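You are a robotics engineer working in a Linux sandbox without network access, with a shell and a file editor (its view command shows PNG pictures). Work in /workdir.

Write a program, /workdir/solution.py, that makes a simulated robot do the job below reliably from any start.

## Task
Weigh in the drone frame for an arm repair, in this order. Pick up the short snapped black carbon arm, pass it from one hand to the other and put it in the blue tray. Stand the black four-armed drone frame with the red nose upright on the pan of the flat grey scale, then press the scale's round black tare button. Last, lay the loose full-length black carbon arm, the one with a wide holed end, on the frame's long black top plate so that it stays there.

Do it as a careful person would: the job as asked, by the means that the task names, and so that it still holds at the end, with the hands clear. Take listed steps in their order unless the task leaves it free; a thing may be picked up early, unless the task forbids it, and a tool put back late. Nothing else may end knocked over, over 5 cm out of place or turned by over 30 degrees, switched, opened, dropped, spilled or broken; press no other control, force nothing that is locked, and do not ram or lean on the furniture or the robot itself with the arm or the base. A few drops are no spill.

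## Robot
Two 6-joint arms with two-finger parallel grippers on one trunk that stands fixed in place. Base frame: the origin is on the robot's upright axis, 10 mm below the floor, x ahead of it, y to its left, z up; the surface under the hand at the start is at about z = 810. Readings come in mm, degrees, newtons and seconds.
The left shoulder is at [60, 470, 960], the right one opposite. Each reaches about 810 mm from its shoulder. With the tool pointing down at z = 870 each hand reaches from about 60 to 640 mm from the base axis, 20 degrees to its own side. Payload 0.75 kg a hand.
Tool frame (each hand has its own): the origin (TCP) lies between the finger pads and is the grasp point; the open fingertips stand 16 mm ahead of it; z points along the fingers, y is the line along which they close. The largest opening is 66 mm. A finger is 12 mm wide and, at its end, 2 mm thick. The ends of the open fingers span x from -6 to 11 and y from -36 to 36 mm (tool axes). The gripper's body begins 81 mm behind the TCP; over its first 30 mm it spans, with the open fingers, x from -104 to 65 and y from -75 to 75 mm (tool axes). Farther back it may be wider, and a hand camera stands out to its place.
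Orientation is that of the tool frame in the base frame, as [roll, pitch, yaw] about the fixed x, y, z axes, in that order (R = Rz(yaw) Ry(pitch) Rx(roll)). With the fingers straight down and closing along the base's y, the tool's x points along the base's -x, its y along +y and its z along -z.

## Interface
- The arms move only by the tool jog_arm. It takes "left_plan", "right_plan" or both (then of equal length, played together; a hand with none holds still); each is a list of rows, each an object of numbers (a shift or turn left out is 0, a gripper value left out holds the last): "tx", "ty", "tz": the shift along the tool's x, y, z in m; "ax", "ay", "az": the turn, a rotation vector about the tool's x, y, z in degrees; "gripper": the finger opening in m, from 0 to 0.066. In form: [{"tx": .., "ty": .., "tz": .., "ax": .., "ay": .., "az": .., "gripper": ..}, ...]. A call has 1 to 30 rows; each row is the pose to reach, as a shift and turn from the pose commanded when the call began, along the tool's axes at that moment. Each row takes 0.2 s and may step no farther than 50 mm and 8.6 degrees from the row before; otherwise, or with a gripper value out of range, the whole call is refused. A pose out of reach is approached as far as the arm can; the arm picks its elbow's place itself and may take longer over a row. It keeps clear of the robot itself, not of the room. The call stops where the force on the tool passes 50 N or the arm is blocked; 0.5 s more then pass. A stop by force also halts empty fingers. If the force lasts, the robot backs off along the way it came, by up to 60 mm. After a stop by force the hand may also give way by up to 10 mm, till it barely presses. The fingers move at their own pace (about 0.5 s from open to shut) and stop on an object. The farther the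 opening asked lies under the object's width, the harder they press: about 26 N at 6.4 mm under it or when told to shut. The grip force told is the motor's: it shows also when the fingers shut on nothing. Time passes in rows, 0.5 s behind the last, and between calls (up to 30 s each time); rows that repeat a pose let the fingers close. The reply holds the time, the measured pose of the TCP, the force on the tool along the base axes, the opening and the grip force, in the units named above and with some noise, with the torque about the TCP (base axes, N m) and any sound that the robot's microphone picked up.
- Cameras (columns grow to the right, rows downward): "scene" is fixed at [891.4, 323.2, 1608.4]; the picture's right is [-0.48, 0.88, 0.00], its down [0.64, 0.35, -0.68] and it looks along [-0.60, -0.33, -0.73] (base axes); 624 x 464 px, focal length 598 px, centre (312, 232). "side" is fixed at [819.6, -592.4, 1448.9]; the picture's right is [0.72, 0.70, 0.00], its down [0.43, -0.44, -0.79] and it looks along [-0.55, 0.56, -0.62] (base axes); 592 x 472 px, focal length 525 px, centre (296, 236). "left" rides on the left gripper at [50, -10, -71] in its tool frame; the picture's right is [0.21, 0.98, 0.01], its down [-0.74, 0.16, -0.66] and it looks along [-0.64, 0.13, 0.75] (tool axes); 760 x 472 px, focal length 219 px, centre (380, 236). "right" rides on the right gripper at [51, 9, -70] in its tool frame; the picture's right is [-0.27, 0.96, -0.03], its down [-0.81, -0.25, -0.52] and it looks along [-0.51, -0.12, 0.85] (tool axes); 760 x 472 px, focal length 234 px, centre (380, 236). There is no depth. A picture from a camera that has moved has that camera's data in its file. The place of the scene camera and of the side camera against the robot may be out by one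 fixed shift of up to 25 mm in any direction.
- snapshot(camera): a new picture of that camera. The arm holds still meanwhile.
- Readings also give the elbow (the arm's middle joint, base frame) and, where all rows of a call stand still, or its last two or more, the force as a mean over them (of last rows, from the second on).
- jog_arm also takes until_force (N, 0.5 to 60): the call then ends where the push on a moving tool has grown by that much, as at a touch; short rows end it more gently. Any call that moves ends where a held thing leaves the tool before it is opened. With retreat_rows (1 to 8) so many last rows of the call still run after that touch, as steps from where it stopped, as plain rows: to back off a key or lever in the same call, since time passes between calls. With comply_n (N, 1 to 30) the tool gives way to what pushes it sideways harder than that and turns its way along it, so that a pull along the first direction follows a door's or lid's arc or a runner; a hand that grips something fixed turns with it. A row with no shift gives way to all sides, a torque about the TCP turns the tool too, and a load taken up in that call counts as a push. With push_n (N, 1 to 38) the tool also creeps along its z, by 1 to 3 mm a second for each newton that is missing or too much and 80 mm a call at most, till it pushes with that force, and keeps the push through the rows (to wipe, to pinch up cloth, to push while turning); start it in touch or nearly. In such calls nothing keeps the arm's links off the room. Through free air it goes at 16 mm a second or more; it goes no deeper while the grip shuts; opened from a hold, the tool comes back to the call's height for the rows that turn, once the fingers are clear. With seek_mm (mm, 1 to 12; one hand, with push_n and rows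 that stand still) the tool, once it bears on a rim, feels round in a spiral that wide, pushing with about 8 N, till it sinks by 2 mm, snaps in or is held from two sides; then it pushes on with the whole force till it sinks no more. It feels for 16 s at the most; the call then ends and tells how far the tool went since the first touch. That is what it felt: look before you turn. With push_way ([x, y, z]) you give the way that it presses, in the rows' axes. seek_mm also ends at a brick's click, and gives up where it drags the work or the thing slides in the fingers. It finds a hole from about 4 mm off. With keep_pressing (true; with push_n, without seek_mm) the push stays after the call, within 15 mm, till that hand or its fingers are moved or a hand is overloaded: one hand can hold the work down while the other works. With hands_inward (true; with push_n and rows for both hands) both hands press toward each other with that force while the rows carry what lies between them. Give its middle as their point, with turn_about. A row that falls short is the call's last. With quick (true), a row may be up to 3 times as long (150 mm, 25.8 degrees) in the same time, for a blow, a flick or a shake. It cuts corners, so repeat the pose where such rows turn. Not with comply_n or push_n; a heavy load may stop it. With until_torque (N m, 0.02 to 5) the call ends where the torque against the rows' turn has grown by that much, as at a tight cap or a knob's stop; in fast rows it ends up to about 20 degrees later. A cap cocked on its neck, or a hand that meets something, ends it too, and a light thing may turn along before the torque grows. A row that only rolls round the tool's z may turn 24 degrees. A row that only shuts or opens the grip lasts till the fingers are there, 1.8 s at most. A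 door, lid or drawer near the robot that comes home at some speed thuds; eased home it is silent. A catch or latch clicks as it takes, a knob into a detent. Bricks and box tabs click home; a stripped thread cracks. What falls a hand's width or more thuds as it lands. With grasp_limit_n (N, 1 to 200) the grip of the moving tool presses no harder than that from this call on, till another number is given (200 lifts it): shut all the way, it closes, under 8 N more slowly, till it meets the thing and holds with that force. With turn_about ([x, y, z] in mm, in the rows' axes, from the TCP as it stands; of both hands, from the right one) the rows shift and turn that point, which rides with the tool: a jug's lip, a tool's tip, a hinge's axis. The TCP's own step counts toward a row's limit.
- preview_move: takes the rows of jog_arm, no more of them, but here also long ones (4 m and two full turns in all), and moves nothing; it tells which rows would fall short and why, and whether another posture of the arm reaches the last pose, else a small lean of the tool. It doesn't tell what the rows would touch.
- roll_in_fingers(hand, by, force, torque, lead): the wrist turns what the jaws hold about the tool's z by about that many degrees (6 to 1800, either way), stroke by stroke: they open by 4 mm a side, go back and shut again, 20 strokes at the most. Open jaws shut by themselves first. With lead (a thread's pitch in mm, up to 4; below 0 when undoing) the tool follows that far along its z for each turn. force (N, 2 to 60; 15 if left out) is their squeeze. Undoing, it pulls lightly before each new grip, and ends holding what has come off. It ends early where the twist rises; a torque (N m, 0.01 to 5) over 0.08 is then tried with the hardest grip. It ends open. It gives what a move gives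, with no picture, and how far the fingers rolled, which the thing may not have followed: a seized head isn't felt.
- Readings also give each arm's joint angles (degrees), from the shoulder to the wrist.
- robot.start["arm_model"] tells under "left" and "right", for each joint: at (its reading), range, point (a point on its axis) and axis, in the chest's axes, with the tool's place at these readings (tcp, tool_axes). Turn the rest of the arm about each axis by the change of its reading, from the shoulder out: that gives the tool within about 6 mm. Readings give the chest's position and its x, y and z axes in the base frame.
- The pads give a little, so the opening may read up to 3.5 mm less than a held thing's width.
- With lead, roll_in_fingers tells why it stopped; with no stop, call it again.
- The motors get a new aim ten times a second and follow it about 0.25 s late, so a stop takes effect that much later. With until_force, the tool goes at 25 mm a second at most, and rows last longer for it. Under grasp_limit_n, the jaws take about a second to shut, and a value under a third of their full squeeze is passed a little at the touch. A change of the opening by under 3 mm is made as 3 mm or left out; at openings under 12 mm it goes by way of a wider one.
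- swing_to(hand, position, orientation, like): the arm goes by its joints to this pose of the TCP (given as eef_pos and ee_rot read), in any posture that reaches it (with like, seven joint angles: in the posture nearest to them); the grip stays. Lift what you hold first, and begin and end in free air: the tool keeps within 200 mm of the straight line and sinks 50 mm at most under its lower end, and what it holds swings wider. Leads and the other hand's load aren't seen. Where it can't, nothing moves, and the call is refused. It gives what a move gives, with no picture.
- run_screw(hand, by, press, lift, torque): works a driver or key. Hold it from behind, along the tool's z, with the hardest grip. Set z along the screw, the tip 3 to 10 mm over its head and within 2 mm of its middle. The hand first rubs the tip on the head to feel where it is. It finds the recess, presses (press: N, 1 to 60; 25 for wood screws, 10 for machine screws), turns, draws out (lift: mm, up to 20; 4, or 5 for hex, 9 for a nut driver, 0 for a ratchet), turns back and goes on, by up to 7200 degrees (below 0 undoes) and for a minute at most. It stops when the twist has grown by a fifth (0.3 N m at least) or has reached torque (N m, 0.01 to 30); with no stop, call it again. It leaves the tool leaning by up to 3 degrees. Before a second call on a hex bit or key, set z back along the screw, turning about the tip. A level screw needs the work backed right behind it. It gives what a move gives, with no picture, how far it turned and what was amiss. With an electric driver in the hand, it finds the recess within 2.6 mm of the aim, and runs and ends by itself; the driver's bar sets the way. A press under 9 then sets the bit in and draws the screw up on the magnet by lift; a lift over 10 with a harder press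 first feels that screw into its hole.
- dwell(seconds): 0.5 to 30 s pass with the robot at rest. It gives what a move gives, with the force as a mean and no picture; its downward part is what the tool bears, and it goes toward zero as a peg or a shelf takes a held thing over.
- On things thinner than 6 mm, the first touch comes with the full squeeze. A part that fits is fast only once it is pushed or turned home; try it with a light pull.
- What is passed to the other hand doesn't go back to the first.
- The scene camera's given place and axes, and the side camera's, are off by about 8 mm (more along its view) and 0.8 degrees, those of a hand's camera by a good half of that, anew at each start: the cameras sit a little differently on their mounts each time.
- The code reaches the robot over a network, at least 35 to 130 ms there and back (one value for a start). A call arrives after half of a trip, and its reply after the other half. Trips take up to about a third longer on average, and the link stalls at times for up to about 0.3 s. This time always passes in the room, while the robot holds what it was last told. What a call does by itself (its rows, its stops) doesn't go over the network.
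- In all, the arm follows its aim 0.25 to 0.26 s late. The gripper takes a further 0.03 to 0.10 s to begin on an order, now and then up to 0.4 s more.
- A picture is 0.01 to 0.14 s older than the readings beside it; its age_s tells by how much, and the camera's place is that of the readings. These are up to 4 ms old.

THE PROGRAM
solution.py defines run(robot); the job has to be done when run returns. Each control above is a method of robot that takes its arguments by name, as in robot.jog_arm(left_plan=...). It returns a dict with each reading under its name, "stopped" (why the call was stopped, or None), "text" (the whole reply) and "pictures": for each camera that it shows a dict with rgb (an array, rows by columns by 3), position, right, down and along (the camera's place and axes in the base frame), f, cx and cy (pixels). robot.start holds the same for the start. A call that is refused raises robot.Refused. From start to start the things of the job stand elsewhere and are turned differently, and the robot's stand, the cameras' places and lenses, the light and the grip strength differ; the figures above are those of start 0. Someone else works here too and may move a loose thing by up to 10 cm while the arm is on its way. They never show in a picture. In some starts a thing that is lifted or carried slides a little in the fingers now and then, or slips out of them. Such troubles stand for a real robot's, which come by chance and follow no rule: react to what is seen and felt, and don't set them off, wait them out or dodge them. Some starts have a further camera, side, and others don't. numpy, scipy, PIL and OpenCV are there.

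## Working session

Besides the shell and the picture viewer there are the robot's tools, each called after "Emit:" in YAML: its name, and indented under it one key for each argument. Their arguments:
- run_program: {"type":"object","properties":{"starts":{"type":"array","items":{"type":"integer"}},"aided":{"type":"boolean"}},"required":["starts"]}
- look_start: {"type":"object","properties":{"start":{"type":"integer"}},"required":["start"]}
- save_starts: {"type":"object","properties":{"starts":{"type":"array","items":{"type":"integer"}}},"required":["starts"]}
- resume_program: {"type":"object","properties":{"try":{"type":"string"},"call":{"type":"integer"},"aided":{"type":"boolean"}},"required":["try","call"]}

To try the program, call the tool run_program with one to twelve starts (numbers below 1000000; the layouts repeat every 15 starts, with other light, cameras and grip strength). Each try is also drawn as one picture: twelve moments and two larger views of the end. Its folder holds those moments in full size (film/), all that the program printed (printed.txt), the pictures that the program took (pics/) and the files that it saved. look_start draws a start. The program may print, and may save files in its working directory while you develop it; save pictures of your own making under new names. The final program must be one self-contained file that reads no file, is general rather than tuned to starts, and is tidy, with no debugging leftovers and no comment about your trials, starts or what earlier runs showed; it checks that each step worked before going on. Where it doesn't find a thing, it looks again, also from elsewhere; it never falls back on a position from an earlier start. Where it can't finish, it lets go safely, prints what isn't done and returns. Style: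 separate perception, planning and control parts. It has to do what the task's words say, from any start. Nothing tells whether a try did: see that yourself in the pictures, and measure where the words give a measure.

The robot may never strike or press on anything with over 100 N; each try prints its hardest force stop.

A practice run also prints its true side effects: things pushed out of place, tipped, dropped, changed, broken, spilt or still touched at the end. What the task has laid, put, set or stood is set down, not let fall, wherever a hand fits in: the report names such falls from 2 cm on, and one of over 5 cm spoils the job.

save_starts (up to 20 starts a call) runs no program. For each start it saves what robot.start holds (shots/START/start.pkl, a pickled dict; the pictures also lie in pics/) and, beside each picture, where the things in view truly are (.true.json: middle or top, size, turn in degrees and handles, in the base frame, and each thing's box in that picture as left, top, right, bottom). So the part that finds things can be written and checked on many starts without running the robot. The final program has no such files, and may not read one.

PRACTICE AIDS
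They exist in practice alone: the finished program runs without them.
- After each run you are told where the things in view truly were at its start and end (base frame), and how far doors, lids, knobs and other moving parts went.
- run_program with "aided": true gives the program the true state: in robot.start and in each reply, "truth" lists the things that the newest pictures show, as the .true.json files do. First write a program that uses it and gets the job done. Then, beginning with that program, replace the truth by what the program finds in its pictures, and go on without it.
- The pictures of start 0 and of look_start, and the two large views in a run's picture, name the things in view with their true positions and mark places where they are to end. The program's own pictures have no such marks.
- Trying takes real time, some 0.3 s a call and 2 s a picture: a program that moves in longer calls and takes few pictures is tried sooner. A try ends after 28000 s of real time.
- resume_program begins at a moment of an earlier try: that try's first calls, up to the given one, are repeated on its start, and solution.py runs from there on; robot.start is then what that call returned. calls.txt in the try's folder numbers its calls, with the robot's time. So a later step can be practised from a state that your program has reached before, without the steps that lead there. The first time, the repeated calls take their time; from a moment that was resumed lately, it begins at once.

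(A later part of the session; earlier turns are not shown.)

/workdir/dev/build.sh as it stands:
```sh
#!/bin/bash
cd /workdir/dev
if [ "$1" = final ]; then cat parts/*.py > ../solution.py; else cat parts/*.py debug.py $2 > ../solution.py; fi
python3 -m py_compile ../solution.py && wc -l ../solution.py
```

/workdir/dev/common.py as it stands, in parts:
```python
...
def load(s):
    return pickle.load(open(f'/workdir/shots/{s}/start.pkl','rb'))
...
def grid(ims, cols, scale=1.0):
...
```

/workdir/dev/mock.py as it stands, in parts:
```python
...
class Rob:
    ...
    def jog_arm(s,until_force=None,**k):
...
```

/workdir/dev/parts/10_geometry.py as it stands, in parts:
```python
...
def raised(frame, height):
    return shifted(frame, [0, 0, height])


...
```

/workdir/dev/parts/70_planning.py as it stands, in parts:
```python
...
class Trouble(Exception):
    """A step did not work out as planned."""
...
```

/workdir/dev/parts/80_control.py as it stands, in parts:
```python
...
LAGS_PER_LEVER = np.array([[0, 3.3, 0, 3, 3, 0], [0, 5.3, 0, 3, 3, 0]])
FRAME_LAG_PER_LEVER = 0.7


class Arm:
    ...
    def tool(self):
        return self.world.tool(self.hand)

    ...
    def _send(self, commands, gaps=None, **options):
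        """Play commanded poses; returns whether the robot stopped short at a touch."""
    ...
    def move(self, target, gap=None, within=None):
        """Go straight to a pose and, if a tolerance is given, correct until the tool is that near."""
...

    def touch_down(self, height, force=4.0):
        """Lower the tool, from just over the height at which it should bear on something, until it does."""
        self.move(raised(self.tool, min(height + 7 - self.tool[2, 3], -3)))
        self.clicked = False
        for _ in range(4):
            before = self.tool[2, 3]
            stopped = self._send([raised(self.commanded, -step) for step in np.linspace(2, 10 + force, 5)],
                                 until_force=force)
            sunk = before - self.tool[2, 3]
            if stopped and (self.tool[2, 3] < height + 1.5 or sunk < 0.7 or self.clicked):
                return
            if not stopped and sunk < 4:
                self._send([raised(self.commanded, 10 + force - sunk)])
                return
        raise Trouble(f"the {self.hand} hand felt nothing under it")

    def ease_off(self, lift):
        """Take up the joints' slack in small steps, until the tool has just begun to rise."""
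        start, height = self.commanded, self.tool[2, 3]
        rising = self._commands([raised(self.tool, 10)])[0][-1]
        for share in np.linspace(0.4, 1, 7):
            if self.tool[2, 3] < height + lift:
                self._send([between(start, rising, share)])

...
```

View /workdir/view/a.png

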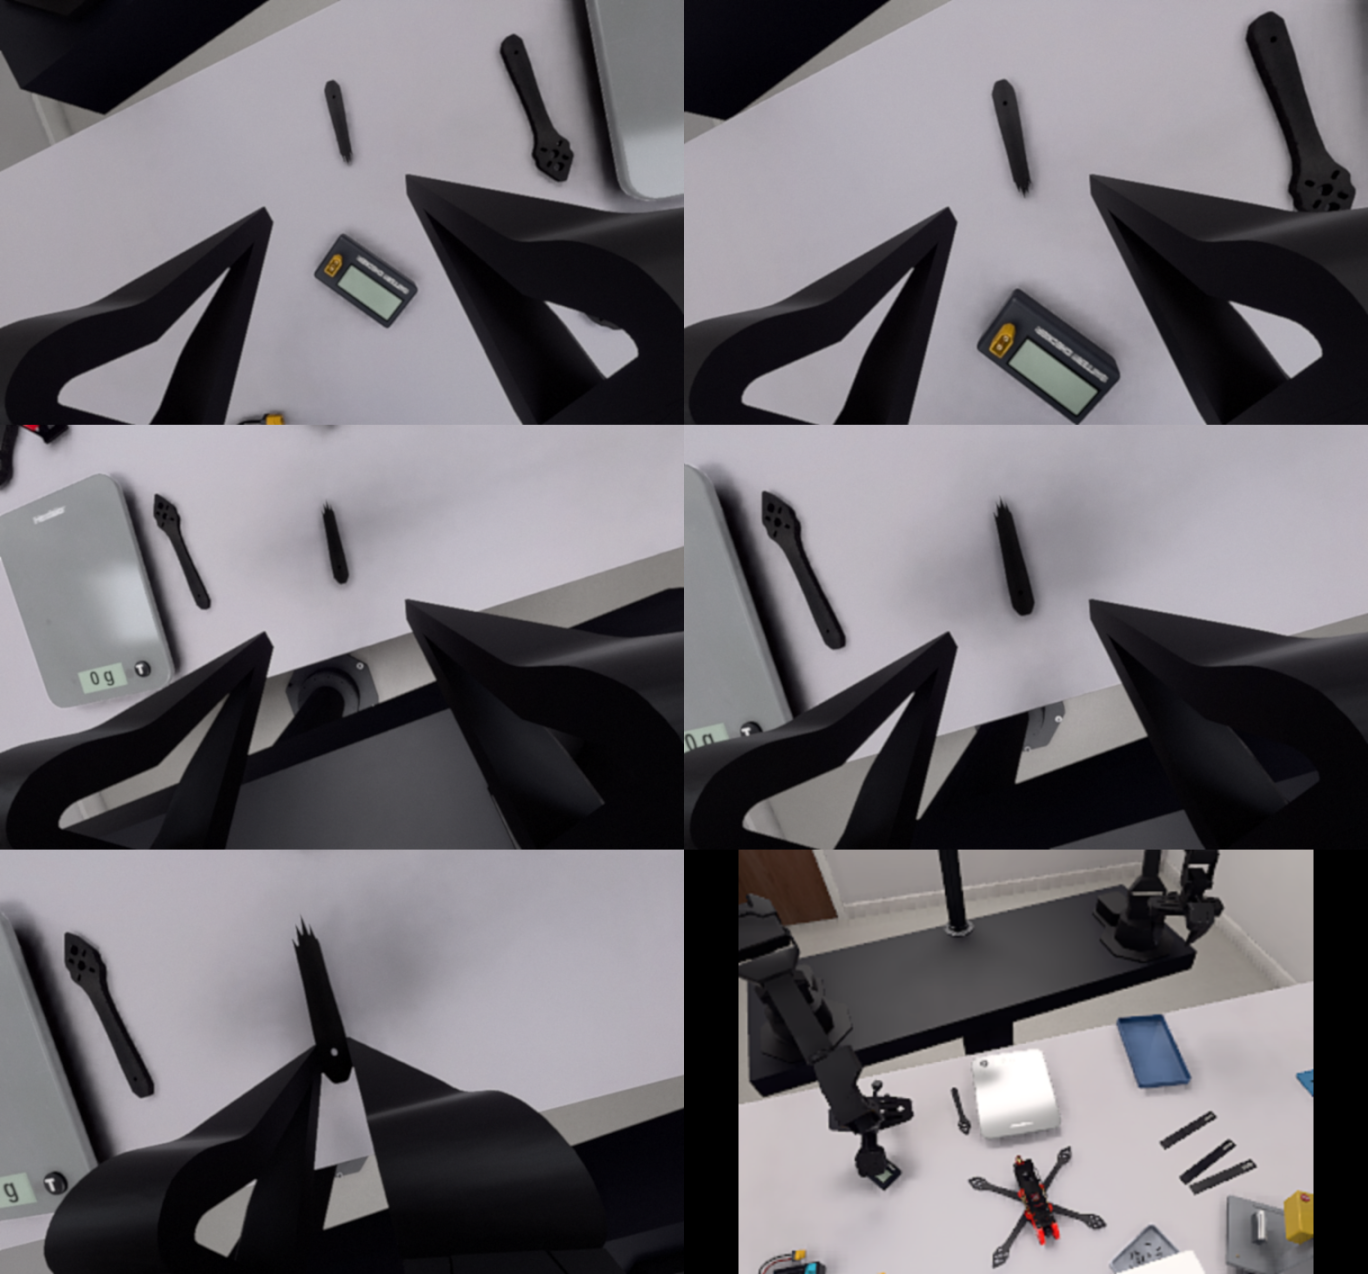

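```bash
cd /workdir/dev; cp ../solution.py final_v1.py; cp -r parts parts_v3; ./build.sh
```

```text
1877 ../solution.py
```

Emit:
run_program:
  starts: [2010]
  aided: true

```text
start 2010: the program ran to its end; ended at 179 s after 113 calls; force stops 0; side effects: none; picture: runs/016_start2010/film.png
truly, at the start (base frame, mm): snapped carbon arm middle [350.0, -341.0, 812.0], turned -14.0 degrees; parts tray top [435.0, 277.0, 812.0], turned 164.0 degrees; drone frame middle [657.0, -129.0, 827.0], turned -94.0 degrees; bench scale pan top [440.0, -76.0, 828.0], turned -103.0 degrees; bench scale tare button middle [326.0, -107.0, 829.0], slid to -0.0 (shut 0.0, open 2.0); spare carbon arm middle [417.0, -196.0, 812.0], turned -4.0 degrees; carbon top plate middle [645.0, -128.0, 841.0], turned -94.0 degrees; bench scale middle [422.0, -72.0, 819.0], turned -103.0 degrees; parts tray middle [435.0, 277.0, 821.0], turned 164.0 degrees; battery checker middle [487.0, -383.0, 823.0], turned -150.0 degrees; drone battery socket middle [588.0, -128.0, 839.0], turned -94.0 degrees; rear right drone arm middle [618.0, -183.0, 816.0], turned -132.0 degrees; rear left drone arm middle [625.0, -70.0, 816.0], turned 124.0 degrees; crosswise carbon strip end middle [653.0, 194.0, 810.0], turned to 0.0 degrees (shut -100.0, open 100.0); middle plate with press nuts middle [666.0, -129.0, 821.0], turned -94.0 degrees; crosswise carbon strip middle [643.0, 268.0, 810.0], turned -82.0 degrees
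truly, at the end (base frame, mm): snapped carbon arm middle [437.0, 279.0, 816.0], turned 15.0 degrees; parts tray top [436.0, 276.0, 812.0], turned 163.0 degrees; drone frame middle [438.0, -74.0, 845.0], turned -103.0 degrees; bench scale pan top [440.0, -76.0, 828.0], turned -103.0 degrees; bench scale tare button middle [326.0, -107.0, 829.0], slid to -0.0 (shut 0.0, open 2.0); spare carbon arm middle [427.0, -76.0, 863.0], turned 78.0 degrees; carbon top plate middle [426.0, -72.0, 859.0], turned -103.0 degrees; parts tray middle [436.0, 276.0, 821.0], turned 163.0 degrees; battery checker middle [487.0, -383.0, 823.0], turned -150.0 degrees; rear right drone arm middle [391.0, -122.0, 834.0], turned -141.0 degrees; front right drone arm middle [478.0, -142.0, 834.0], turned -65.0 degrees; drone battery socket middle [371.0, -64.0, 857.0], turned -103.0 degrees; middle plate with press nuts middle [447.0, -76.0, 839.0], turned -102.0 degrees; carbon nose plate middle [492.0, -86.0, 866.0], turned -103.0 degrees; bench scale middle [422.0, -72.0, 819.0], turned -103.0 degrees; red camera guards middle [497.0, -87.0, 847.0], turned -103.0 degrees
truly, parts that move: bench scale tare button slides from 0 (shut) to 2 (open) mm: -0 at the start, -0 to 2 on the way, -0 at the end; crosswise carbon strip end turns from -100 (shut) to 100 (open) degrees: 0 at the start, 0 to 0 on the way, 0 at the end; woven carbon strip end turns from -100 (shut) to 100 (open) degrees: -0 at the start, -0 to -0 on the way, -0 at the end; lengthwise carbon strip end turns from -100 (shut) to 100 (open) degrees: -0 at the start, -0 to -0 on the way, -0 at the end; flight camera turns from 5 (shut) to 50 (open) degrees: 35 at the start, 35 to 35 on the way, 35 at the end
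The job is done.
```

```bash
cd /workdir/dev; head -50 ../runs/016_start2010/log.txt | cut -c1-210; head -16 ../runs/016_start2010/calls.txt; python3 - <<'E'
import cv2,pickle
from common import grid
d='/workdir/runs/015_start2010/'
im=cv2.imread(d+'film/01_22s.png'); print(im.shape)
h,w=im.shape[:2]
cv2.imwrite('/workdir/view/a.png',cv2.resize(im[int(h*.45):int(h*.9),int(w*.1):int(w*.5)],None,fx=5,fy=5,interpolation=cv2.INTER_CUBIC))
s,r=pickle.load(open('/workdir/runs/016_start2010/replies.pkl','rb'))
for t in s['truth']:
    if 'checker' in t['name']: print(t)
E
```

```text
SURVEY
    #0 PIC scene: tr* 0.99/1.0/0 dr 0.98/1.0/1 tr 0.99/1.0/0 sp 0.98/1.0/0 sn 0.98/1.0/1
    #0 PIC side: dr* 0.98/1.0/0 sc* 0.79/1.0/0 sp* 0.99/1.0/0 sn* 0.99/1.0/0 dr 0.98/1.0/0 tr 0.94/1.0/7 sc 0.82/0.9/0 sp 0.99/1.0/0 sn 0.99/1.0/0
    #0 PIC right: fi 0.73/1 dr 0.98/0.5/3 sp 0.98/1.0/1 sn 0.98/1.0/0
    #0 PIC left: fi 0.76/2 tr 0.91/0.5/1 sp 0.98/0.6/2
PUT_SNAPPED_ARM_IN_TRAY
PICK snapped arm
APPROACH snapped arm
  plan snapped arm right cost 0.3 (381.0,-351.1,16.9 y167 t30,0)
    #1 t10 anchor [-0.7 -0.2 -2.3]
    #2 t13 l n15  [ 300.7  372.9 1013.2] F [12. -6.  3.] gap 66.0 66.0 
        miss [-0.5  0.5 -0.8] 0.2deg q [ 22. -19. 118.  -0.  79.  -1.] 
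    #3 t14 anchor [ 0.3  0.1 -0.6]
    #4 t16 r n9  [ 426.4 -368.4  920.9] F [-21.  -3.  -1.] gap 66.0 66.0 
        miss [-3.9 -0.  -0.6] 0.9deg q [ 11.  30.  80.   8. 101.  22.] 
    #5 PIC right: fi 0.73/0 sp 0.98/0.9/4 sn 0.97/1.0/2
      snapped arm seen (355.9,-343.9,0.1 y-13 t0,-0)  true [ 350. -341.  810.  815.] -14.0 0
    #6 t18 r n7  [ 400.5 -356.7  867.5] F [4. 0. 5.] gap 66.0 66.0 
        miss [-0.7  1.5 -0.8] 0.2deg q [14. 30. 91.  8. 90. 22.] 
    #7 PIC right: fi 0.74/0 sp 0.98/0.7/5 sn 0.95/1.0/1
      snapped arm seen (355.3,-343.9,0.1 y-13 t0,-0)  true [ 350. -341.  810.  815.] -14.0 0
    #8 t20 r n5  [ 377.6 -353.7  841.6] F [18.  3. -5.] gap 34.1 66.0 
        miss [-0.4  0.  -1. ] 0.4deg q [15. 29. 98.  9. 84. 22.] 
    #9 t22 r n4  [ 378.8 -352.9  836. ] F [5. 1. 5.] gap 34.1 66.0 
        miss [ 1.4  0.7 -0.5] 0.3deg q [15. 30. 98.  9. 83. 21.] 
    #10 t24 r n5 {'until_force': 4.0} [ 378.4 -353.   827.1] F [5. 2. 2.] gap 33.8 66.0 TOUCHED
  TOUCH miss -2.5
    #11 t26 r n7  [ 378.4 -352.6  827.2] F [ 0. -1.  0.] gap 10.7 66.0 
  GRASP snapped arm 10.7
    #12 t27 r n5  [ 381.  -351.8  862.9] F [ -3.   0. -10.] gap 10.7 66.0 
        miss [2.  0.9 4.2] 0.8deg q [15. 27. 97.  9. 86. 22.] 
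    #13 PIC right: sp 0.97/1.0/4 sn 0.99/0.7/0
      snapped arm seen (357.4,-342.2,35.5 y-14 t1,-0) [-0.2 -0.   0.4  0.4 -0.3  1. ] true [ 352. -339.  846.  852.] -14.0 1
HAND_OVER
CARRY snapped arm
    #14 t32 r n18  [413.4 -87.5 868.9] F [-14. -12.   1.] gap 10.7 66.0 
        miss [3.2 0.1 8.1] 1.1deg q [ 39.  29.  89.  28.  48. 107.] 
    #15 PIC right: sn 0.99/0.7/0
      snapped arm seen (423.7,-59.6,52.5 y-90 t-0,1) [-0.3  0.1  0.3  0.6 -0.2  1.1] true [418. -58. 863. 868.] -90.0 1
    #16 t37 l n21  [404.8 118.3 956.1] F [-14.  12.  -2.] gap 10.7 66.0 
    #17 t39 l n8  [421.7  35.6 944.4] F [ 4. -2.  6.] gap 10.7 66.0 
        miss [ 1.1 -2.3  2.3] 0.3deg q [ 41.  27.  84.  40.  47. 108.] 
    #18 PIC left: fi 0.65/0 dr 0.98/0.7/2 tr 0.99/0.2/0 sc 0.95/0.8/1 sn 0.99/0.7/3
      snapped arm seen (421.6,-61.9,50.9 y-90 t-2,1) [-1.6 -0.1  0.7  0.3  1.7  1.2] true [418. -58. 863. 869.] -90.0 1
    #19 t42 l n8  [418.5 -10.  895.6] F [-15.  15.   0.] gap 10.7 66.0 
        miss [ 2.5 -0.6  1.2] 0.6deg q [ 45.  36.  76.  36.  44. 114.] 
    #20 PIC right: sn 0.99/0.7/0
      snapped arm seen (422.3,-61.5,51.6 y-90 t-2,1) [-1.6 -0.1  0.7  0.5  1.6  1.2] true [418. -58. 863. 869.] -90.0 1
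    #21 PIC left: fi 0.71/0 dr 0.99/0.4/1 sc 0.92/0.7/2 sn 0.99/0.7/3
      snapped arm seen (421.7,-61.5,49.3 y-90 t-3,1) [-2.1 -0.2  1.1  0.2  2.4  1.1] true [418. -58. 863. 869.] -90.0 1
1 9.5 s swing_to
2 13.0 s jog_arm
3 13.8 s swing_to
4 16.1 s jog_arm
5 16.2 s snapshot
6 18.4 s jog_arm
7 18.4 s snapshot
8 20.3 s jog_arm
9 21.8 s jog_arm
10 23.6 s jog_arm
11 25.7 s jog_arm
12 27.3 s jog_arm
13 27.3 s snapshot
14 31.7 s jog_arm
15 31.8 s snapshot
16 36.6 s jog_arm
(400, 640, 3)
{'name': 'battery checker', 'centre': [487.0, -383.0, 823.0], 'size': [84.0, 48.0, 26.0], 'yaw': -150.0, 'tilt': 0, 'foot_top_z': [810.0, 836.0]}
```

View /workdir/view/a.png

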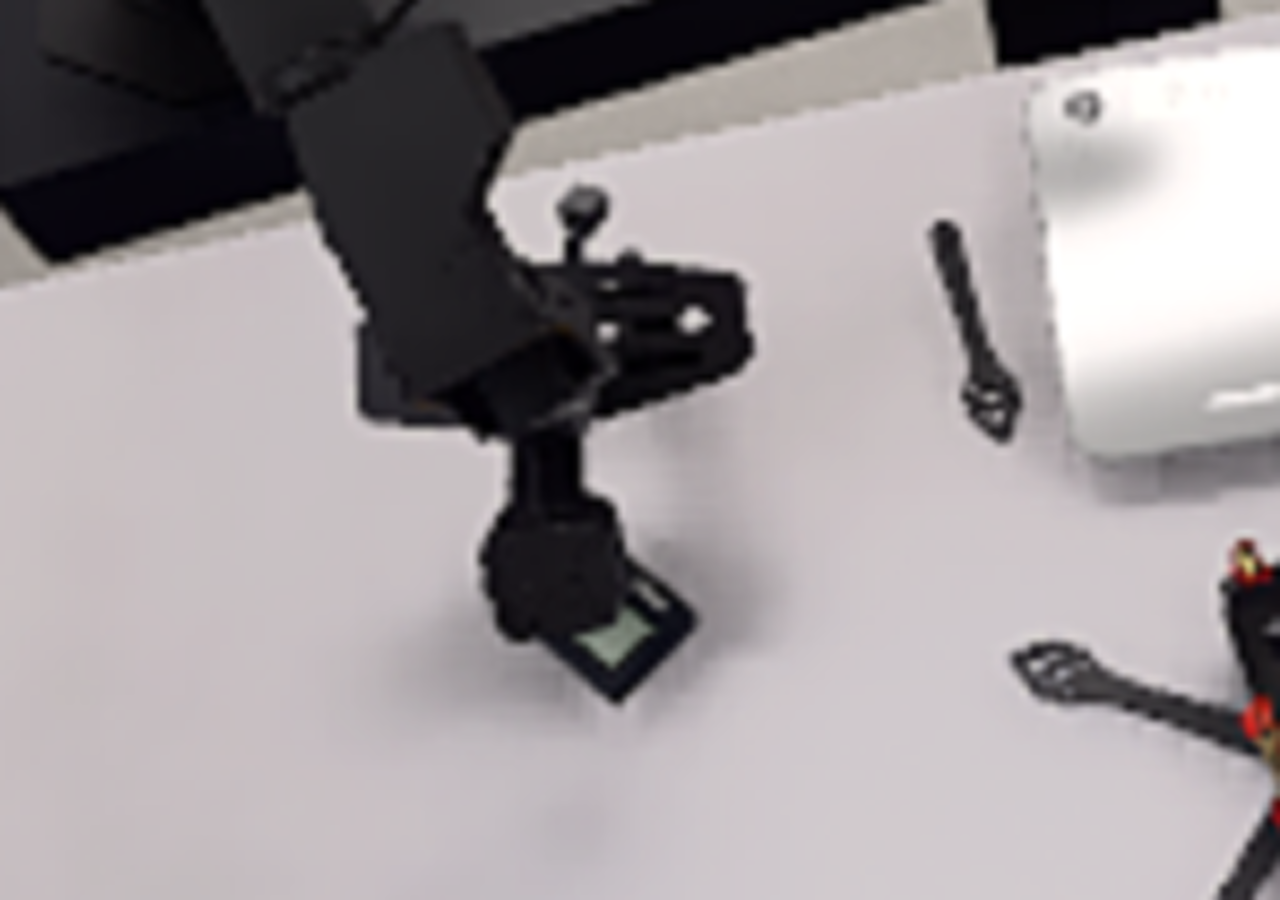

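```bash
cd /workdir; cat > solution.py <<'E'
def run(robot):
    s = robot.start
    print({k: s[k] for k in ('right_eef_pos', 'right_ee_rot', 'right_wrist_force', 'right_finger_gap', 'stopped') if k in s})
    robot.snapshot(camera='right'); robot.snapshot(camera='side')
E
```

```text
(no output)
```

Emit:
resume_program:
  try: "015_start2010"
  call: 12

```text
start 2010: the program ran to its end; ended at 26 s after 2 calls; force stops 0; side effects: none; picture: runs/017_start2010/film.png
truly, at the start (base frame, mm): snapped carbon arm middle [350.0, -341.0, 812.0], turned -14.0 degrees; parts tray top [435.0, 277.0, 812.0], turned 164.0 degrees; drone frame middle [657.0, -129.0, 827.0], turned -94.0 degrees; bench scale pan top [440.0, -76.0, 828.0], turned -103.0 degrees; bench scale tare button middle [326.0, -107.0, 829.0], slid to -0.0 (shut 0.0, open 2.0); spare carbon arm middle [417.0, -196.0, 812.0], turned -4.0 degrees; carbon top plate middle [645.0, -128.0, 841.0], turned -94.0 degrees; bench scale middle [422.0, -72.0, 819.0], turned -103.0 degrees; parts tray middle [435.0, 277.0, 821.0], turned 164.0 degrees; battery checker middle [487.0, -383.0, 823.0], turned -150.0 degrees; drone battery socket middle [588.0, -128.0, 839.0], turned -94.0 degrees; rear right drone arm middle [618.0, -183.0, 816.0], turned -132.0 degrees; rear left drone arm middle [625.0, -70.0, 816.0], turned 124.0 degrees; crosswise carbon strip end middle [653.0, 194.0, 810.0], turned to 0.0 degrees (shut -100.0, open 100.0); middle plate with press nuts middle [666.0, -129.0, 821.0], turned -94.0 degrees; crosswise carbon strip middle [643.0, 268.0, 810.0], turned -82.0 degrees
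truly, at the end (base frame, mm): snapped carbon arm middle [350.0, -341.0, 812.0], turned -14.0 degrees; parts tray top [435.0, 277.0, 812.0], turned 164.0 degrees; drone frame middle [657.0, -129.0, 827.0], turned -94.0 degrees; bench scale pan top [440.0, -76.0, 828.0], turned -103.0 degrees; bench scale tare button middle [326.0, -107.0, 829.0], slid to -0.0 (shut 0.0, open 2.0); spare carbon arm middle [417.0, -196.0, 812.0], turned -4.0 degrees; carbon top plate middle [645.0, -128.0, 841.0], turned -94.0 degrees; battery checker middle [487.0, -383.0, 823.0], turned -150.0 degrees; parts tray middle [435.0, 277.0, 821.0], turned 164.0 degrees; bench scale middle [422.0, -72.0, 819.0], turned -103.0 degrees; main plug of the large battery middle [591.0, -540.0, 814.0], turned 61.0 degrees; rear right drone arm middle [618.0, -183.0, 816.0], turned -132.0 degrees; drone battery socket middle [588.0, -128.0, 839.0], turned -94.0 degrees; main plug of the small battery middle [682.0, -420.0, 814.0], turned 68.0 degrees; large battery black lead middle [596.0, -580.0, 824.0]; large flight battery middle [637.0, -537.0, 828.0], turned -102.0 degrees
truly, parts that move: bench scale tare button slides from 0 (shut) to 2 (open) mm: -0 at the start, -0 to -0 on the way, -0 at the end; crosswise carbon strip end turns from -100 (shut) to 100 (open) degrees: 0 at the start, 0 to 0 on the way, 0 at the end
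{'right_eef_pos': [379.3, -353.3, 832.3], 'right_ee_rot': [-175.4, -31.0, 168.7], 'right_wrist_force': [-1.5, 0.2, -0.4], 'right_finger_gap': 34.1, 'stopped': "stopped in row 3 (right hand): the force on the tool changed by as much as was asked; the commanded pose now lies on the row's line, as far along as the tool got"}
```

Emit:
resume_program:
  try: "015_start2010"
  call: 11

```text
start 2010: the program ran to its end; ended at 25 s after 2 calls; force stops 0; side effects: none; picture: runs/018_start2010/film.png
truly, at the start (base frame, mm): snapped carbon arm middle [350.0, -341.0, 812.0], turned -14.0 degrees; parts tray top [435.0, 277.0, 812.0], turned 164.0 degrees; drone frame middle [657.0, -129.0, 827.0], turned -94.0 degrees; bench scale pan top [440.0, -76.0, 828.0], turned -103.0 degrees; bench scale tare button middle [326.0, -107.0, 829.0], slid to -0.0 (shut 0.0, open 2.0); spare carbon arm middle [417.0, -196.0, 812.0], turned -4.0 degrees; carbon top plate middle [645.0, -128.0, 841.0], turned -94.0 degrees; bench scale middle [422.0, -72.0, 819.0], turned -103.0 degrees; parts tray middle [435.0, 277.0, 821.0], turned 164.0 degrees; battery checker middle [487.0, -383.0, 823.0], turned -150.0 degrees; drone battery socket middle [588.0, -128.0, 839.0], turned -94.0 degrees; rear right drone arm middle [618.0, -183.0, 816.0], turned -132.0 degrees; rear left drone arm middle [625.0, -70.0, 816.0], turned 124.0 degrees; crosswise carbon strip end middle [653.0, 194.0, 810.0], turned to 0.0 degrees (shut -100.0, open 100.0); middle plate with press nuts middle [666.0, -129.0, 821.0], turned -94.0 degrees; crosswise carbon strip middle [643.0, 268.0, 810.0], turned -82.0 degrees
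truly, at the end (base frame, mm): snapped carbon arm middle [350.0, -341.0, 812.0], turned -14.0 degrees; parts tray top [435.0, 277.0, 812.0], turned 164.0 degrees; drone frame middle [657.0, -129.0, 827.0], turned -94.0 degrees; bench scale pan top [440.0, -76.0, 828.0], turned -103.0 degrees; bench scale tare button middle [326.0, -107.0, 829.0], slid to -0.0 (shut 0.0, open 2.0); spare carbon arm middle [417.0, -196.0, 812.0], turned -4.0 degrees; carbon top plate middle [645.0, -128.0, 841.0], turned -94.0 degrees; battery checker middle [487.0, -383.0, 823.0], turned -150.0 degrees; parts tray middle [435.0, 277.0, 821.0], turned 164.0 degrees; bench scale middle [422.0, -72.0, 819.0], turned -103.0 degrees; main plug of the large battery middle [591.0, -540.0, 814.0], turned 61.0 degrees; rear right drone arm middle [618.0, -183.0, 816.0], turned -132.0 degrees; drone battery socket middle [588.0, -128.0, 839.0], turned -94.0 degrees; main plug of the small battery middle [682.0, -420.0, 814.0], turned 68.0 degrees; large battery black lead middle [596.0, -580.0, 824.0]; large flight battery middle [637.0, -537.0, 828.0], turned -102.0 degrees
truly, parts that move: bench scale tare button slides from 0 (shut) to 2 (open) mm: -0 at the start, -0 to -0 on the way, -0 at the end; crosswise carbon strip end turns from -100 (shut) to 100 (open) degrees: 0 at the start, 0 to 0 on the way, 0 at the end
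{'right_eef_pos': [379.2, -353.4, 832.3], 'right_ee_rot': [-175.4, -31.0, 168.7], 'right_wrist_force': [-0.4, 0.6, -0.7], 'right_finger_gap': 34.1, 'stopped': "stopped in row 4 (right hand): the force on the tool changed by as much as was asked; the commanded pose now lies on the row's line, as far along as the tool got"}
```

```bash
cd /workdir/runs; for d in 010_* 012_* 016_*; do echo "== $d"; grep -E "until_force|TOUCH miss" $d/log.txt | sed -E "s/ +#([0-9]+) t[0-9]+ ([rl]) n5 \{'until_force': ([0-9.]+)\} \[ *[-0-9.]+ +[-0-9.]+ +([0-9.]+) *\] F \[ *[-0-9.]+ +[-0-9.]+ +([-0-9.]+) *\] gap [-0-9.]+ [-0-9.]+ ?(T?).*/\4:\5\6/; s/ *TOUCH miss /=> /" | tr '\n' ' ' | sed 's/=> \([-0-9.]*\) /=>\1 | /g'; echo; done
```

```text
== 010_start2
820.4:1.T =>1.0 | 827.6:-3.T 827.4:-0.T =>3.0 | 855.5:-1.T =>-0.4 | 838.9:-1.T =>2.1 | 821.3:2.T 821.3:2.T =>2.2 | 872.4:-0.T =>-0.7 | 
== 010_start4
808.1:1.T 808.1:2.T =>1.9 | 810.6:1.T =>0.3 | 841.6:0.T =>-0.8 | 827.4:5.T =>0.4 | 814.1:0.T 814.1:0.T =>1.7 | 869.6:-2.T 869.:-4.T =>5.7 | 
== 010_start6
823.2:1.T =>-1.4 | 825.7:0.T =>0.4 | 857.6:-1.T =>-0.3 | 842.5:0.T =>-0.4 | 824.1:1.T =>0.6 | 874.6:-3.T =>-1.1 | 
== 010_start7
825.2:-2.T =>0.7 | 830.1:0.T =>-0.4 | 863.6:-2.T 862.9:1.T 862.3:-1.T =>1.5 | 843.6:1.T =>1.3 | 824.5:2.T =>1.5 | 874.9:-2.T =>-1.3 | 
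== 010_start8
815.8:1.T =>-1.1 | 813.5:0.T =>-0.9 | 856.3:1.T =>-1.0 | 832.8:-1.T =>0.2 | 814.6:2.T 814.7:1.T =>2.0 | 865.1:4.T =>-0.4 | 
== 010_start9
819.2:1.T =>-2.0 | 828.1:7. 818.3:-0.T =>-1.4 | 858.:-1.T =>-0.8 | 837.4:5.T =>-0.4 | 819.:3.T =>0.9 | 867.7:4.T =>-2.7 | 
== 012_start101
815.1:1.T =>-0.3 | 821.4:0.T =>-1.0 | 854.7:-3.T 854.7:1.T =>1.6 | 838.4:4.T =>0.1 | 821.5:3.T =>0.2 | 874.4:-1.T =>-0.5 | 
== 012_start102
822.8:1.T =>-0.8 | 825.4:0.T =>-3.7 | 859.7:-1.T =>-0.8 | 850.2:-0.T =>1.1 | 825.4:-0.T =>-0.2 | 875.5:-2.T =>0.4 | 
== 012_start103
812.3:-3.T 811.7:-0.T =>2.2 | 807.7:-0.T =>-1.3 | 850.9:1.T =>-0.1 | 832.9:4.T =>-0.2 | 814.7:-1.T =>1.2 | 866.1:-1.T =>-1.7 | 
== 012_start104
812.7:1.T =>-0.3 | 817.3:2.T =>-0.6 | 853.4:-1.T =>-0.1 | 831.4:1.T =>0.2 | 815.9:-0.T =>0.4 | 867.8:1.T =>0.8 | 
== 012_start105
827.2:3.T =>-0.3 | 829.:0.T =>-1.7 | 871.5:-2.T 871.3:-1.T =>5.6 | 842.1:1.T =>-0.9 | 827.4:1.T =>-0.5 | 871.6:-0.T =>-1.1 | 
== 012_start106
802.3:1.T =>1.5 | 811.8:0.T =>-0.7 | 847.1:0.T =>-0.1 | 824.:2.T =>0.7 | 805.7:4.T 805.7:4.T =>2.0 | 856.:1.T =>-1.7 | 
== 012_start108
812.8:2.T =>-2.0 | 812.:-1.T =>-3.0 | 840.6:-0.T =>-0.7 | 834.4:3.T =>-0.5 | 813.3:-1.T =>1.2 | 860.6:-2.T =>-1.8 | 
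== 012_start110
822.2:0.T =>0.0 | 819.8:0.T =>-1.1 | 852.8:-1.T =>-0.3 | 835.2:2.T =>2.0 | 816.6:1.T =>1.1 | 868.7:-1.T =>-1.1 | 
== 012_start114
820.6:-1.T 820.8:-0.T =>4.0 | 818.:1.T =>-4.1 | 857.:-2.T =>-0.1 | 838.2:2.T =>-0.4 | 819.2:0.T 819.2:1.T =>2.6 | 868.:-0.T =>-2.9 | 
== 012_start115
824.:2.T =>-4.3 | 821.6:-0.T =>-2.0 | 852.3:-1.T =>-0.7 | 838.8:3.T =>-0.8 | 823.7:1.T =>-1.4 | 879.8:-2.T =>1.2 | 
== 016_start2010
827.1:2.T =>-2.5 | 829.4:0.T =>-0.9 | 869.4:-1.T =>-0.3 | 842.2:-0.T =>-0.3 | 827.4:0.T =>0.3 | 872.7:8. 871.2:3.T =>-0.1 | 
```

```bash
cd /workdir/dev; ls ../runs/017_start2010/pics/*.png; python3 - <<'E'
import cv2,glob,pickle
from common import grid
d='/workdir/runs/017_start2010/'
fs=sorted(glob.glob(d+'pics/*.png'))[-2:]
a=cv2.imread(fs[0]); b=cv2.imread(fs[1])
print(fs,b.shape)
b2=cv2.resize(b[150:386,0:380],(760,472),interpolation=cv2.INTER_CUBIC)
cv2.imwrite('/workdir/view/a.png',grid([a,b2],2,1))
s,r=pickle.load(open('/workdir/runs/016_start2010/replies.pkl','rb'))
for k in (7,8,9,10): print(r[k][1]['right_eef_pos'],r[k][1]['right_ee_rot'],r[k][1]['stopped'])
E
```

```text
../runs/017_start2010/pics/017_right.png
../runs/017_start2010/pics/018_side.png
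['/workdir/runs/017_start2010/pics/017_right.png', '/workdir/runs/017_start2010/pics/018_side.png'] (472, 592, 3)
[377.6, -353.7, 841.6] [-174.9, -31.5, 168.6] None
[378.8, -352.9, 836.0] [-175.2, -31.4, 168.7] None
[378.4, -353.0, 827.1] [-175.4, -31.4, 169.0] stopped in row 5 (right hand): the force on the tool changed by as much as was asked; the commanded pose now lies on the row's line, as far along as the tool got
[378.4, -352.6, 827.2] [-175.4, -31.4, 169.0] None
```

View /workdir/view/a.png

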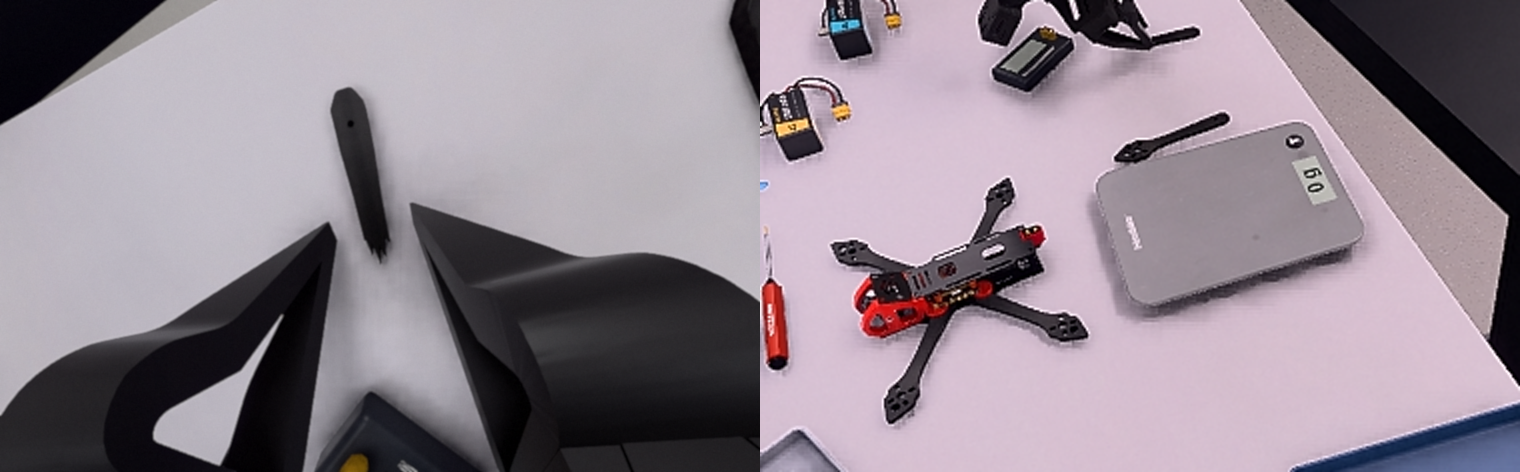

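```bash
cd /workdir; cat > solution.py <<'E'
import numpy as np
from scipy.spatial.transform import Rotation
def run(robot):
    s = robot.start
    R = Rotation.from_euler('xyz', s['right_ee_rot'], degrees=True).as_matrix()
    for f in (4, 4, 9, 9, 12):
        rows = [dict(zip(('tx', 'ty', 'tz'), map(float, R.T @ [0, 0, -d / 1000]))) for d in np.linspace(2, 10 + f, 5)]
        s = robot.jog_arm(right_plan=rows, until_force=f)
        print(f, s['right_eef_pos'], s['right_ee_rot'], s['right_wrist_force'], (s['stopped'] or '')[:18])
E
```

```text
(no output)
```

Emit:
resume_program:
  try: "015_start2010"
  call: 11

```text
start 2010: the program ran to its end; ended at 31 s after 5 calls; force stops 0; side effects: none; picture: runs/019_start2010/film.png
truly, at the start (base frame, mm): snapped carbon arm middle [350.0, -341.0, 812.0], turned -14.0 degrees; parts tray top [435.0, 277.0, 812.0], turned 164.0 degrees; drone frame middle [657.0, -129.0, 827.0], turned -94.0 degrees; bench scale pan top [440.0, -76.0, 828.0], turned -103.0 degrees; bench scale tare button middle [326.0, -107.0, 829.0], slid to -0.0 (shut 0.0, open 2.0); spare carbon arm middle [417.0, -196.0, 812.0], turned -4.0 degrees; carbon top plate middle [645.0, -128.0, 841.0], turned -94.0 degrees; bench scale middle [422.0, -72.0, 819.0], turned -103.0 degrees; parts tray middle [435.0, 277.0, 821.0], turned 164.0 degrees; battery checker middle [487.0, -383.0, 823.0], turned -150.0 degrees; drone battery socket middle [588.0, -128.0, 839.0], turned -94.0 degrees; rear right drone arm middle [618.0, -183.0, 816.0], turned -132.0 degrees; rear left drone arm middle [625.0, -70.0, 816.0], turned 124.0 degrees; crosswise carbon strip end middle [653.0, 194.0, 810.0], turned to 0.0 degrees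 (shut -100.0, open 100.0); middle plate with press nuts middle [666.0, -129.0, 821.0], turned -94.0 degrees; crosswise carbon strip middle [643.0, 268.0, 810.0], turned -82.0 degrees
truly, at the end (base frame, mm): snapped carbon arm middle [350.0, -341.0, 812.0], turned -14.0 degrees; parts tray top [435.0, 277.0, 812.0], turned 164.0 degrees; drone frame middle [657.0, -129.0, 827.0], turned -94.0 degrees; bench scale pan top [440.0, -76.0, 828.0], turned -103.0 degrees; bench scale tare button middle [326.0, -107.0, 829.0], slid to -0.0 (shut 0.0, open 2.0); spare carbon arm middle [417.0, -196.0, 812.0], turned -4.0 degrees; carbon top plate middle [645.0, -128.0, 841.0], turned -94.0 degrees; battery checker middle [487.0, -383.0, 823.0], turned -150.0 degrees; parts tray middle [435.0, 277.0, 821.0], turned 164.0 degrees; bench scale middle [422.0, -72.0, 819.0], turned -103.0 degrees; main plug of the large battery middle [591.0, -540.0, 814.0], turned 61.0 degrees; rear right drone arm middle [618.0, -183.0, 816.0], turned -132.0 degrees; drone battery socket middle [588.0, -128.0, 839.0], turned -94.0 degrees; main plug of the small battery middle [682.0, -420.0, 814.0], turned 68.0 degrees; large battery black lead middle [596.0, -580.0, 824.0]; large flight battery middle [637.0, -537.0, 828.0], turned -102.0 degrees
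truly, parts that move: bench scale tare button slides from 0 (shut) to 2 (open) mm: -0 at the start, -0 to -0 on the way, -0 at the end; crosswise carbon strip end turns from -100 (shut) to 100 (open) degrees: 0 at the start, 0 to 0 on the way, 0 at the end
4 [379.3, -353.3, 832.3] [-175.4, -31.0, 168.7] [-1.7, -0.2, 0.1] stopped in row 3 (
4 [379.2, -353.3, 832.3] [-175.4, -31.0, 168.7] [-4.6, -1.3, 0.2] stopped in row 3 (
9 [381.4, -353.3, 827.2] [-175.7, -30.4, 168.7] [5.3, 1.8, 0.7] stopped in row 5 (
9 [381.1, -353.0, 827.2] [-175.8, -30.5, 168.7] [0.0, -0.3, 1.8] stopped in row 4 (
12 [381.2, -352.8, 827.1] [-175.6, -30.5, 168.3] [3.6, -0.4, 2.4] stopped in row 4 (
```

```bash
cd /workdir/dev; python3 - <<'E'
p='parts/80_control.py'
s=open(p).read()
a=s.index('    def touch_down'); b=s.index('    def ease_off')
s=s[:a]+'''    def touch_down(self, height, force=4.0):
        """Lower the tool, from just over the height at which it should bear on something, until it does.

        The joints' friction can feel like a touch, so one counts only if a firmer push gets no farther.
        """
        self.move(raised(self.tool, min(height + 7 - self.tool[2, 3], -3)))
        self.clicked = False
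        for push in (force, *[force + FIRMER_PUSH] * 4):
            before, stroke = self.tool[2, 3], 10 + push
            stopped = self._send([raised(self.commanded, -step) for step in np.linspace(2, stroke, 5)],
                                 until_force=push)
            sunk = before - self.tool[2, 3]
            if stopped and (self.clicked or (push > force and sunk < 1.2)):
                return
            if not stopped and sunk < 4:
                self._send([raised(self.commanded, stroke - sunk)])
                return
        raise Trouble(f"the {self.hand} hand felt nothing under it")

'''+s[b:]
s=s.replace("FRAME_LAG_PER_LEVER = 0.7\n","FRAME_LAG_PER_LEVER = 0.7\nFIRMER_PUSH = 5.0\n")
open(p,'w').write(s)
E
./build.sh; timeout 300 python3 mock.py 0 3; cat an; ./an 014 160 | head -60
```

```text
1881 ../solution.py
0  83 35 r:sn l:sn r:dr r:sp The job is done.
1  81 39 r:sn l:sn r:dr r:sp The job is done.
2  86 39 r:sn l:sn l:dr r:sp The job is done.
#!/bin/bash
# anomalies of runs
for d in /workdir/runs/$1_start*; do echo "== $(basename $d): $(grep -E 'TOUCH miss' $d/log.txt | awk '{printf "%s ", $3}') L $(grep LETTERING $d/log.txt | awk '{printf "%s ", $2}') clicks $(grep -c click $d/log.txt) carries $(grep -c CARRY $d/log.txt) plans $(grep -c '  plan' $d/log.txt)"; grep -E 'NOT SEEN|TROUBLE|REFUSED|thud|Traceback|[a-z]! |^FIND' $d/log.txt | sed 's/  */ /g' | cut -c1-${2:-130}; grep -E 'PIC' $d/log.txt | grep -v '#0 ' | grep -oE '^ *#[0-9]+ PIC [a-z]+|[a-z]+\* [^ ]+' | tr '\n' ' ' | sed -E 's/ +/ /g' | grep -oE '#[0-9]+ PIC [a-z]+( [a-z]+\* [^ ]+)+' | sed 's/ PIC//' | tr '\n' ';'; echo; done
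== 014_start18: -0.7 5.1 1.1 -0.4 0.9 2.1 10.4 2.5 1.5 2.7 -0.9  L None None None None None None  clicks 2 carries 8 plans 11
TROUBLE the snapped arm slipped out of the left hand
FIND snapped arm
TROUBLE the drone frame slipped out of the left hand
FIND drone frame
 #135 t238 r n4 [349.1 -55.9 900.5] F [ -7. -13. 0.] gap 0.0 65.8 heard: thud
TROUBLE the spare arm slipped out of the right hand
FIND spare arm
TROUBLE the left hand shut to 0 mm and so missed the spare arm
 spare arm NOT SEEN (358.1,-46.9,-0.0 y-154 t-0,-0) true [359. -57. 795. 800.] -161.0 0
FIND spare arm
TROUBLE the spare arm is nowhere to be seen
FIND spare arm
 #226 PIC left: dr 0.83/0.2/2 sc! 0.80/0.4/38 sp 0.98/1.0/7
 spare arm NOT SEEN (411.8,96.0,77.7 y15 t-0,-0) [-1.3 0. 1.4 -0.3 3.1 -0.9] true [408. 101. 868. 883.] 14.0 8
#39 scene sn* 0.99/1.0/1;#158 right sc* 0.84/0.6/39,13;#161 side dr* 0.93/0.9/96,1;#184 scene sp* 0.99/0.5/1003,0;
== 014_start23: -1.7 4.8 1.7 -0.3 1.4 1.1 -1.9  L 28.5  clicks 1 carries 6 plans 6
 #20 PIC right: dr! 0.77/0.3/32 sc 0.90/0.6/0 sn 0.98/0.6/0
TROUBLE the snapped arm slipped out of the left hand
FIND snapped arm
 #38 PIC left: tr 0.95/0.8/4 sc! 0.69/0.3/56 sn 0.92/1.0/1
 #47 PIC left: tr! 0.81/0.2/33 sc 0.77/0.2/0 sn 0.85/0.6/2
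TROUBLE the drone frame slipped out of the right hand
FIND drone frame
 spare arm NOT SEEN (369.0,21.8,84.0 y-83 t-0,1) [-0.5 -0.1 1. 0.7 2.2 0.2] true [374. 19. 883. 893.] -83.0 2
#80 scene dr* 0.95/1.0/257,1;
== 014_start27: 2.0 4.3 -2.8 -0.7 -0.4 0.4 2.2  L 28.5  clicks 1 carries 6 plans 7
TROUBLE the snapped arm slipped out of the right hand
FIND snapped arm
TROUBLE the right hand shut to 0 mm and so missed the snapped arm
TROUBLE the drone frame slipped out of the left hand
FIND drone frame
TROUBLE the spare arm slipped out of the left hand
FIND spare arm
```

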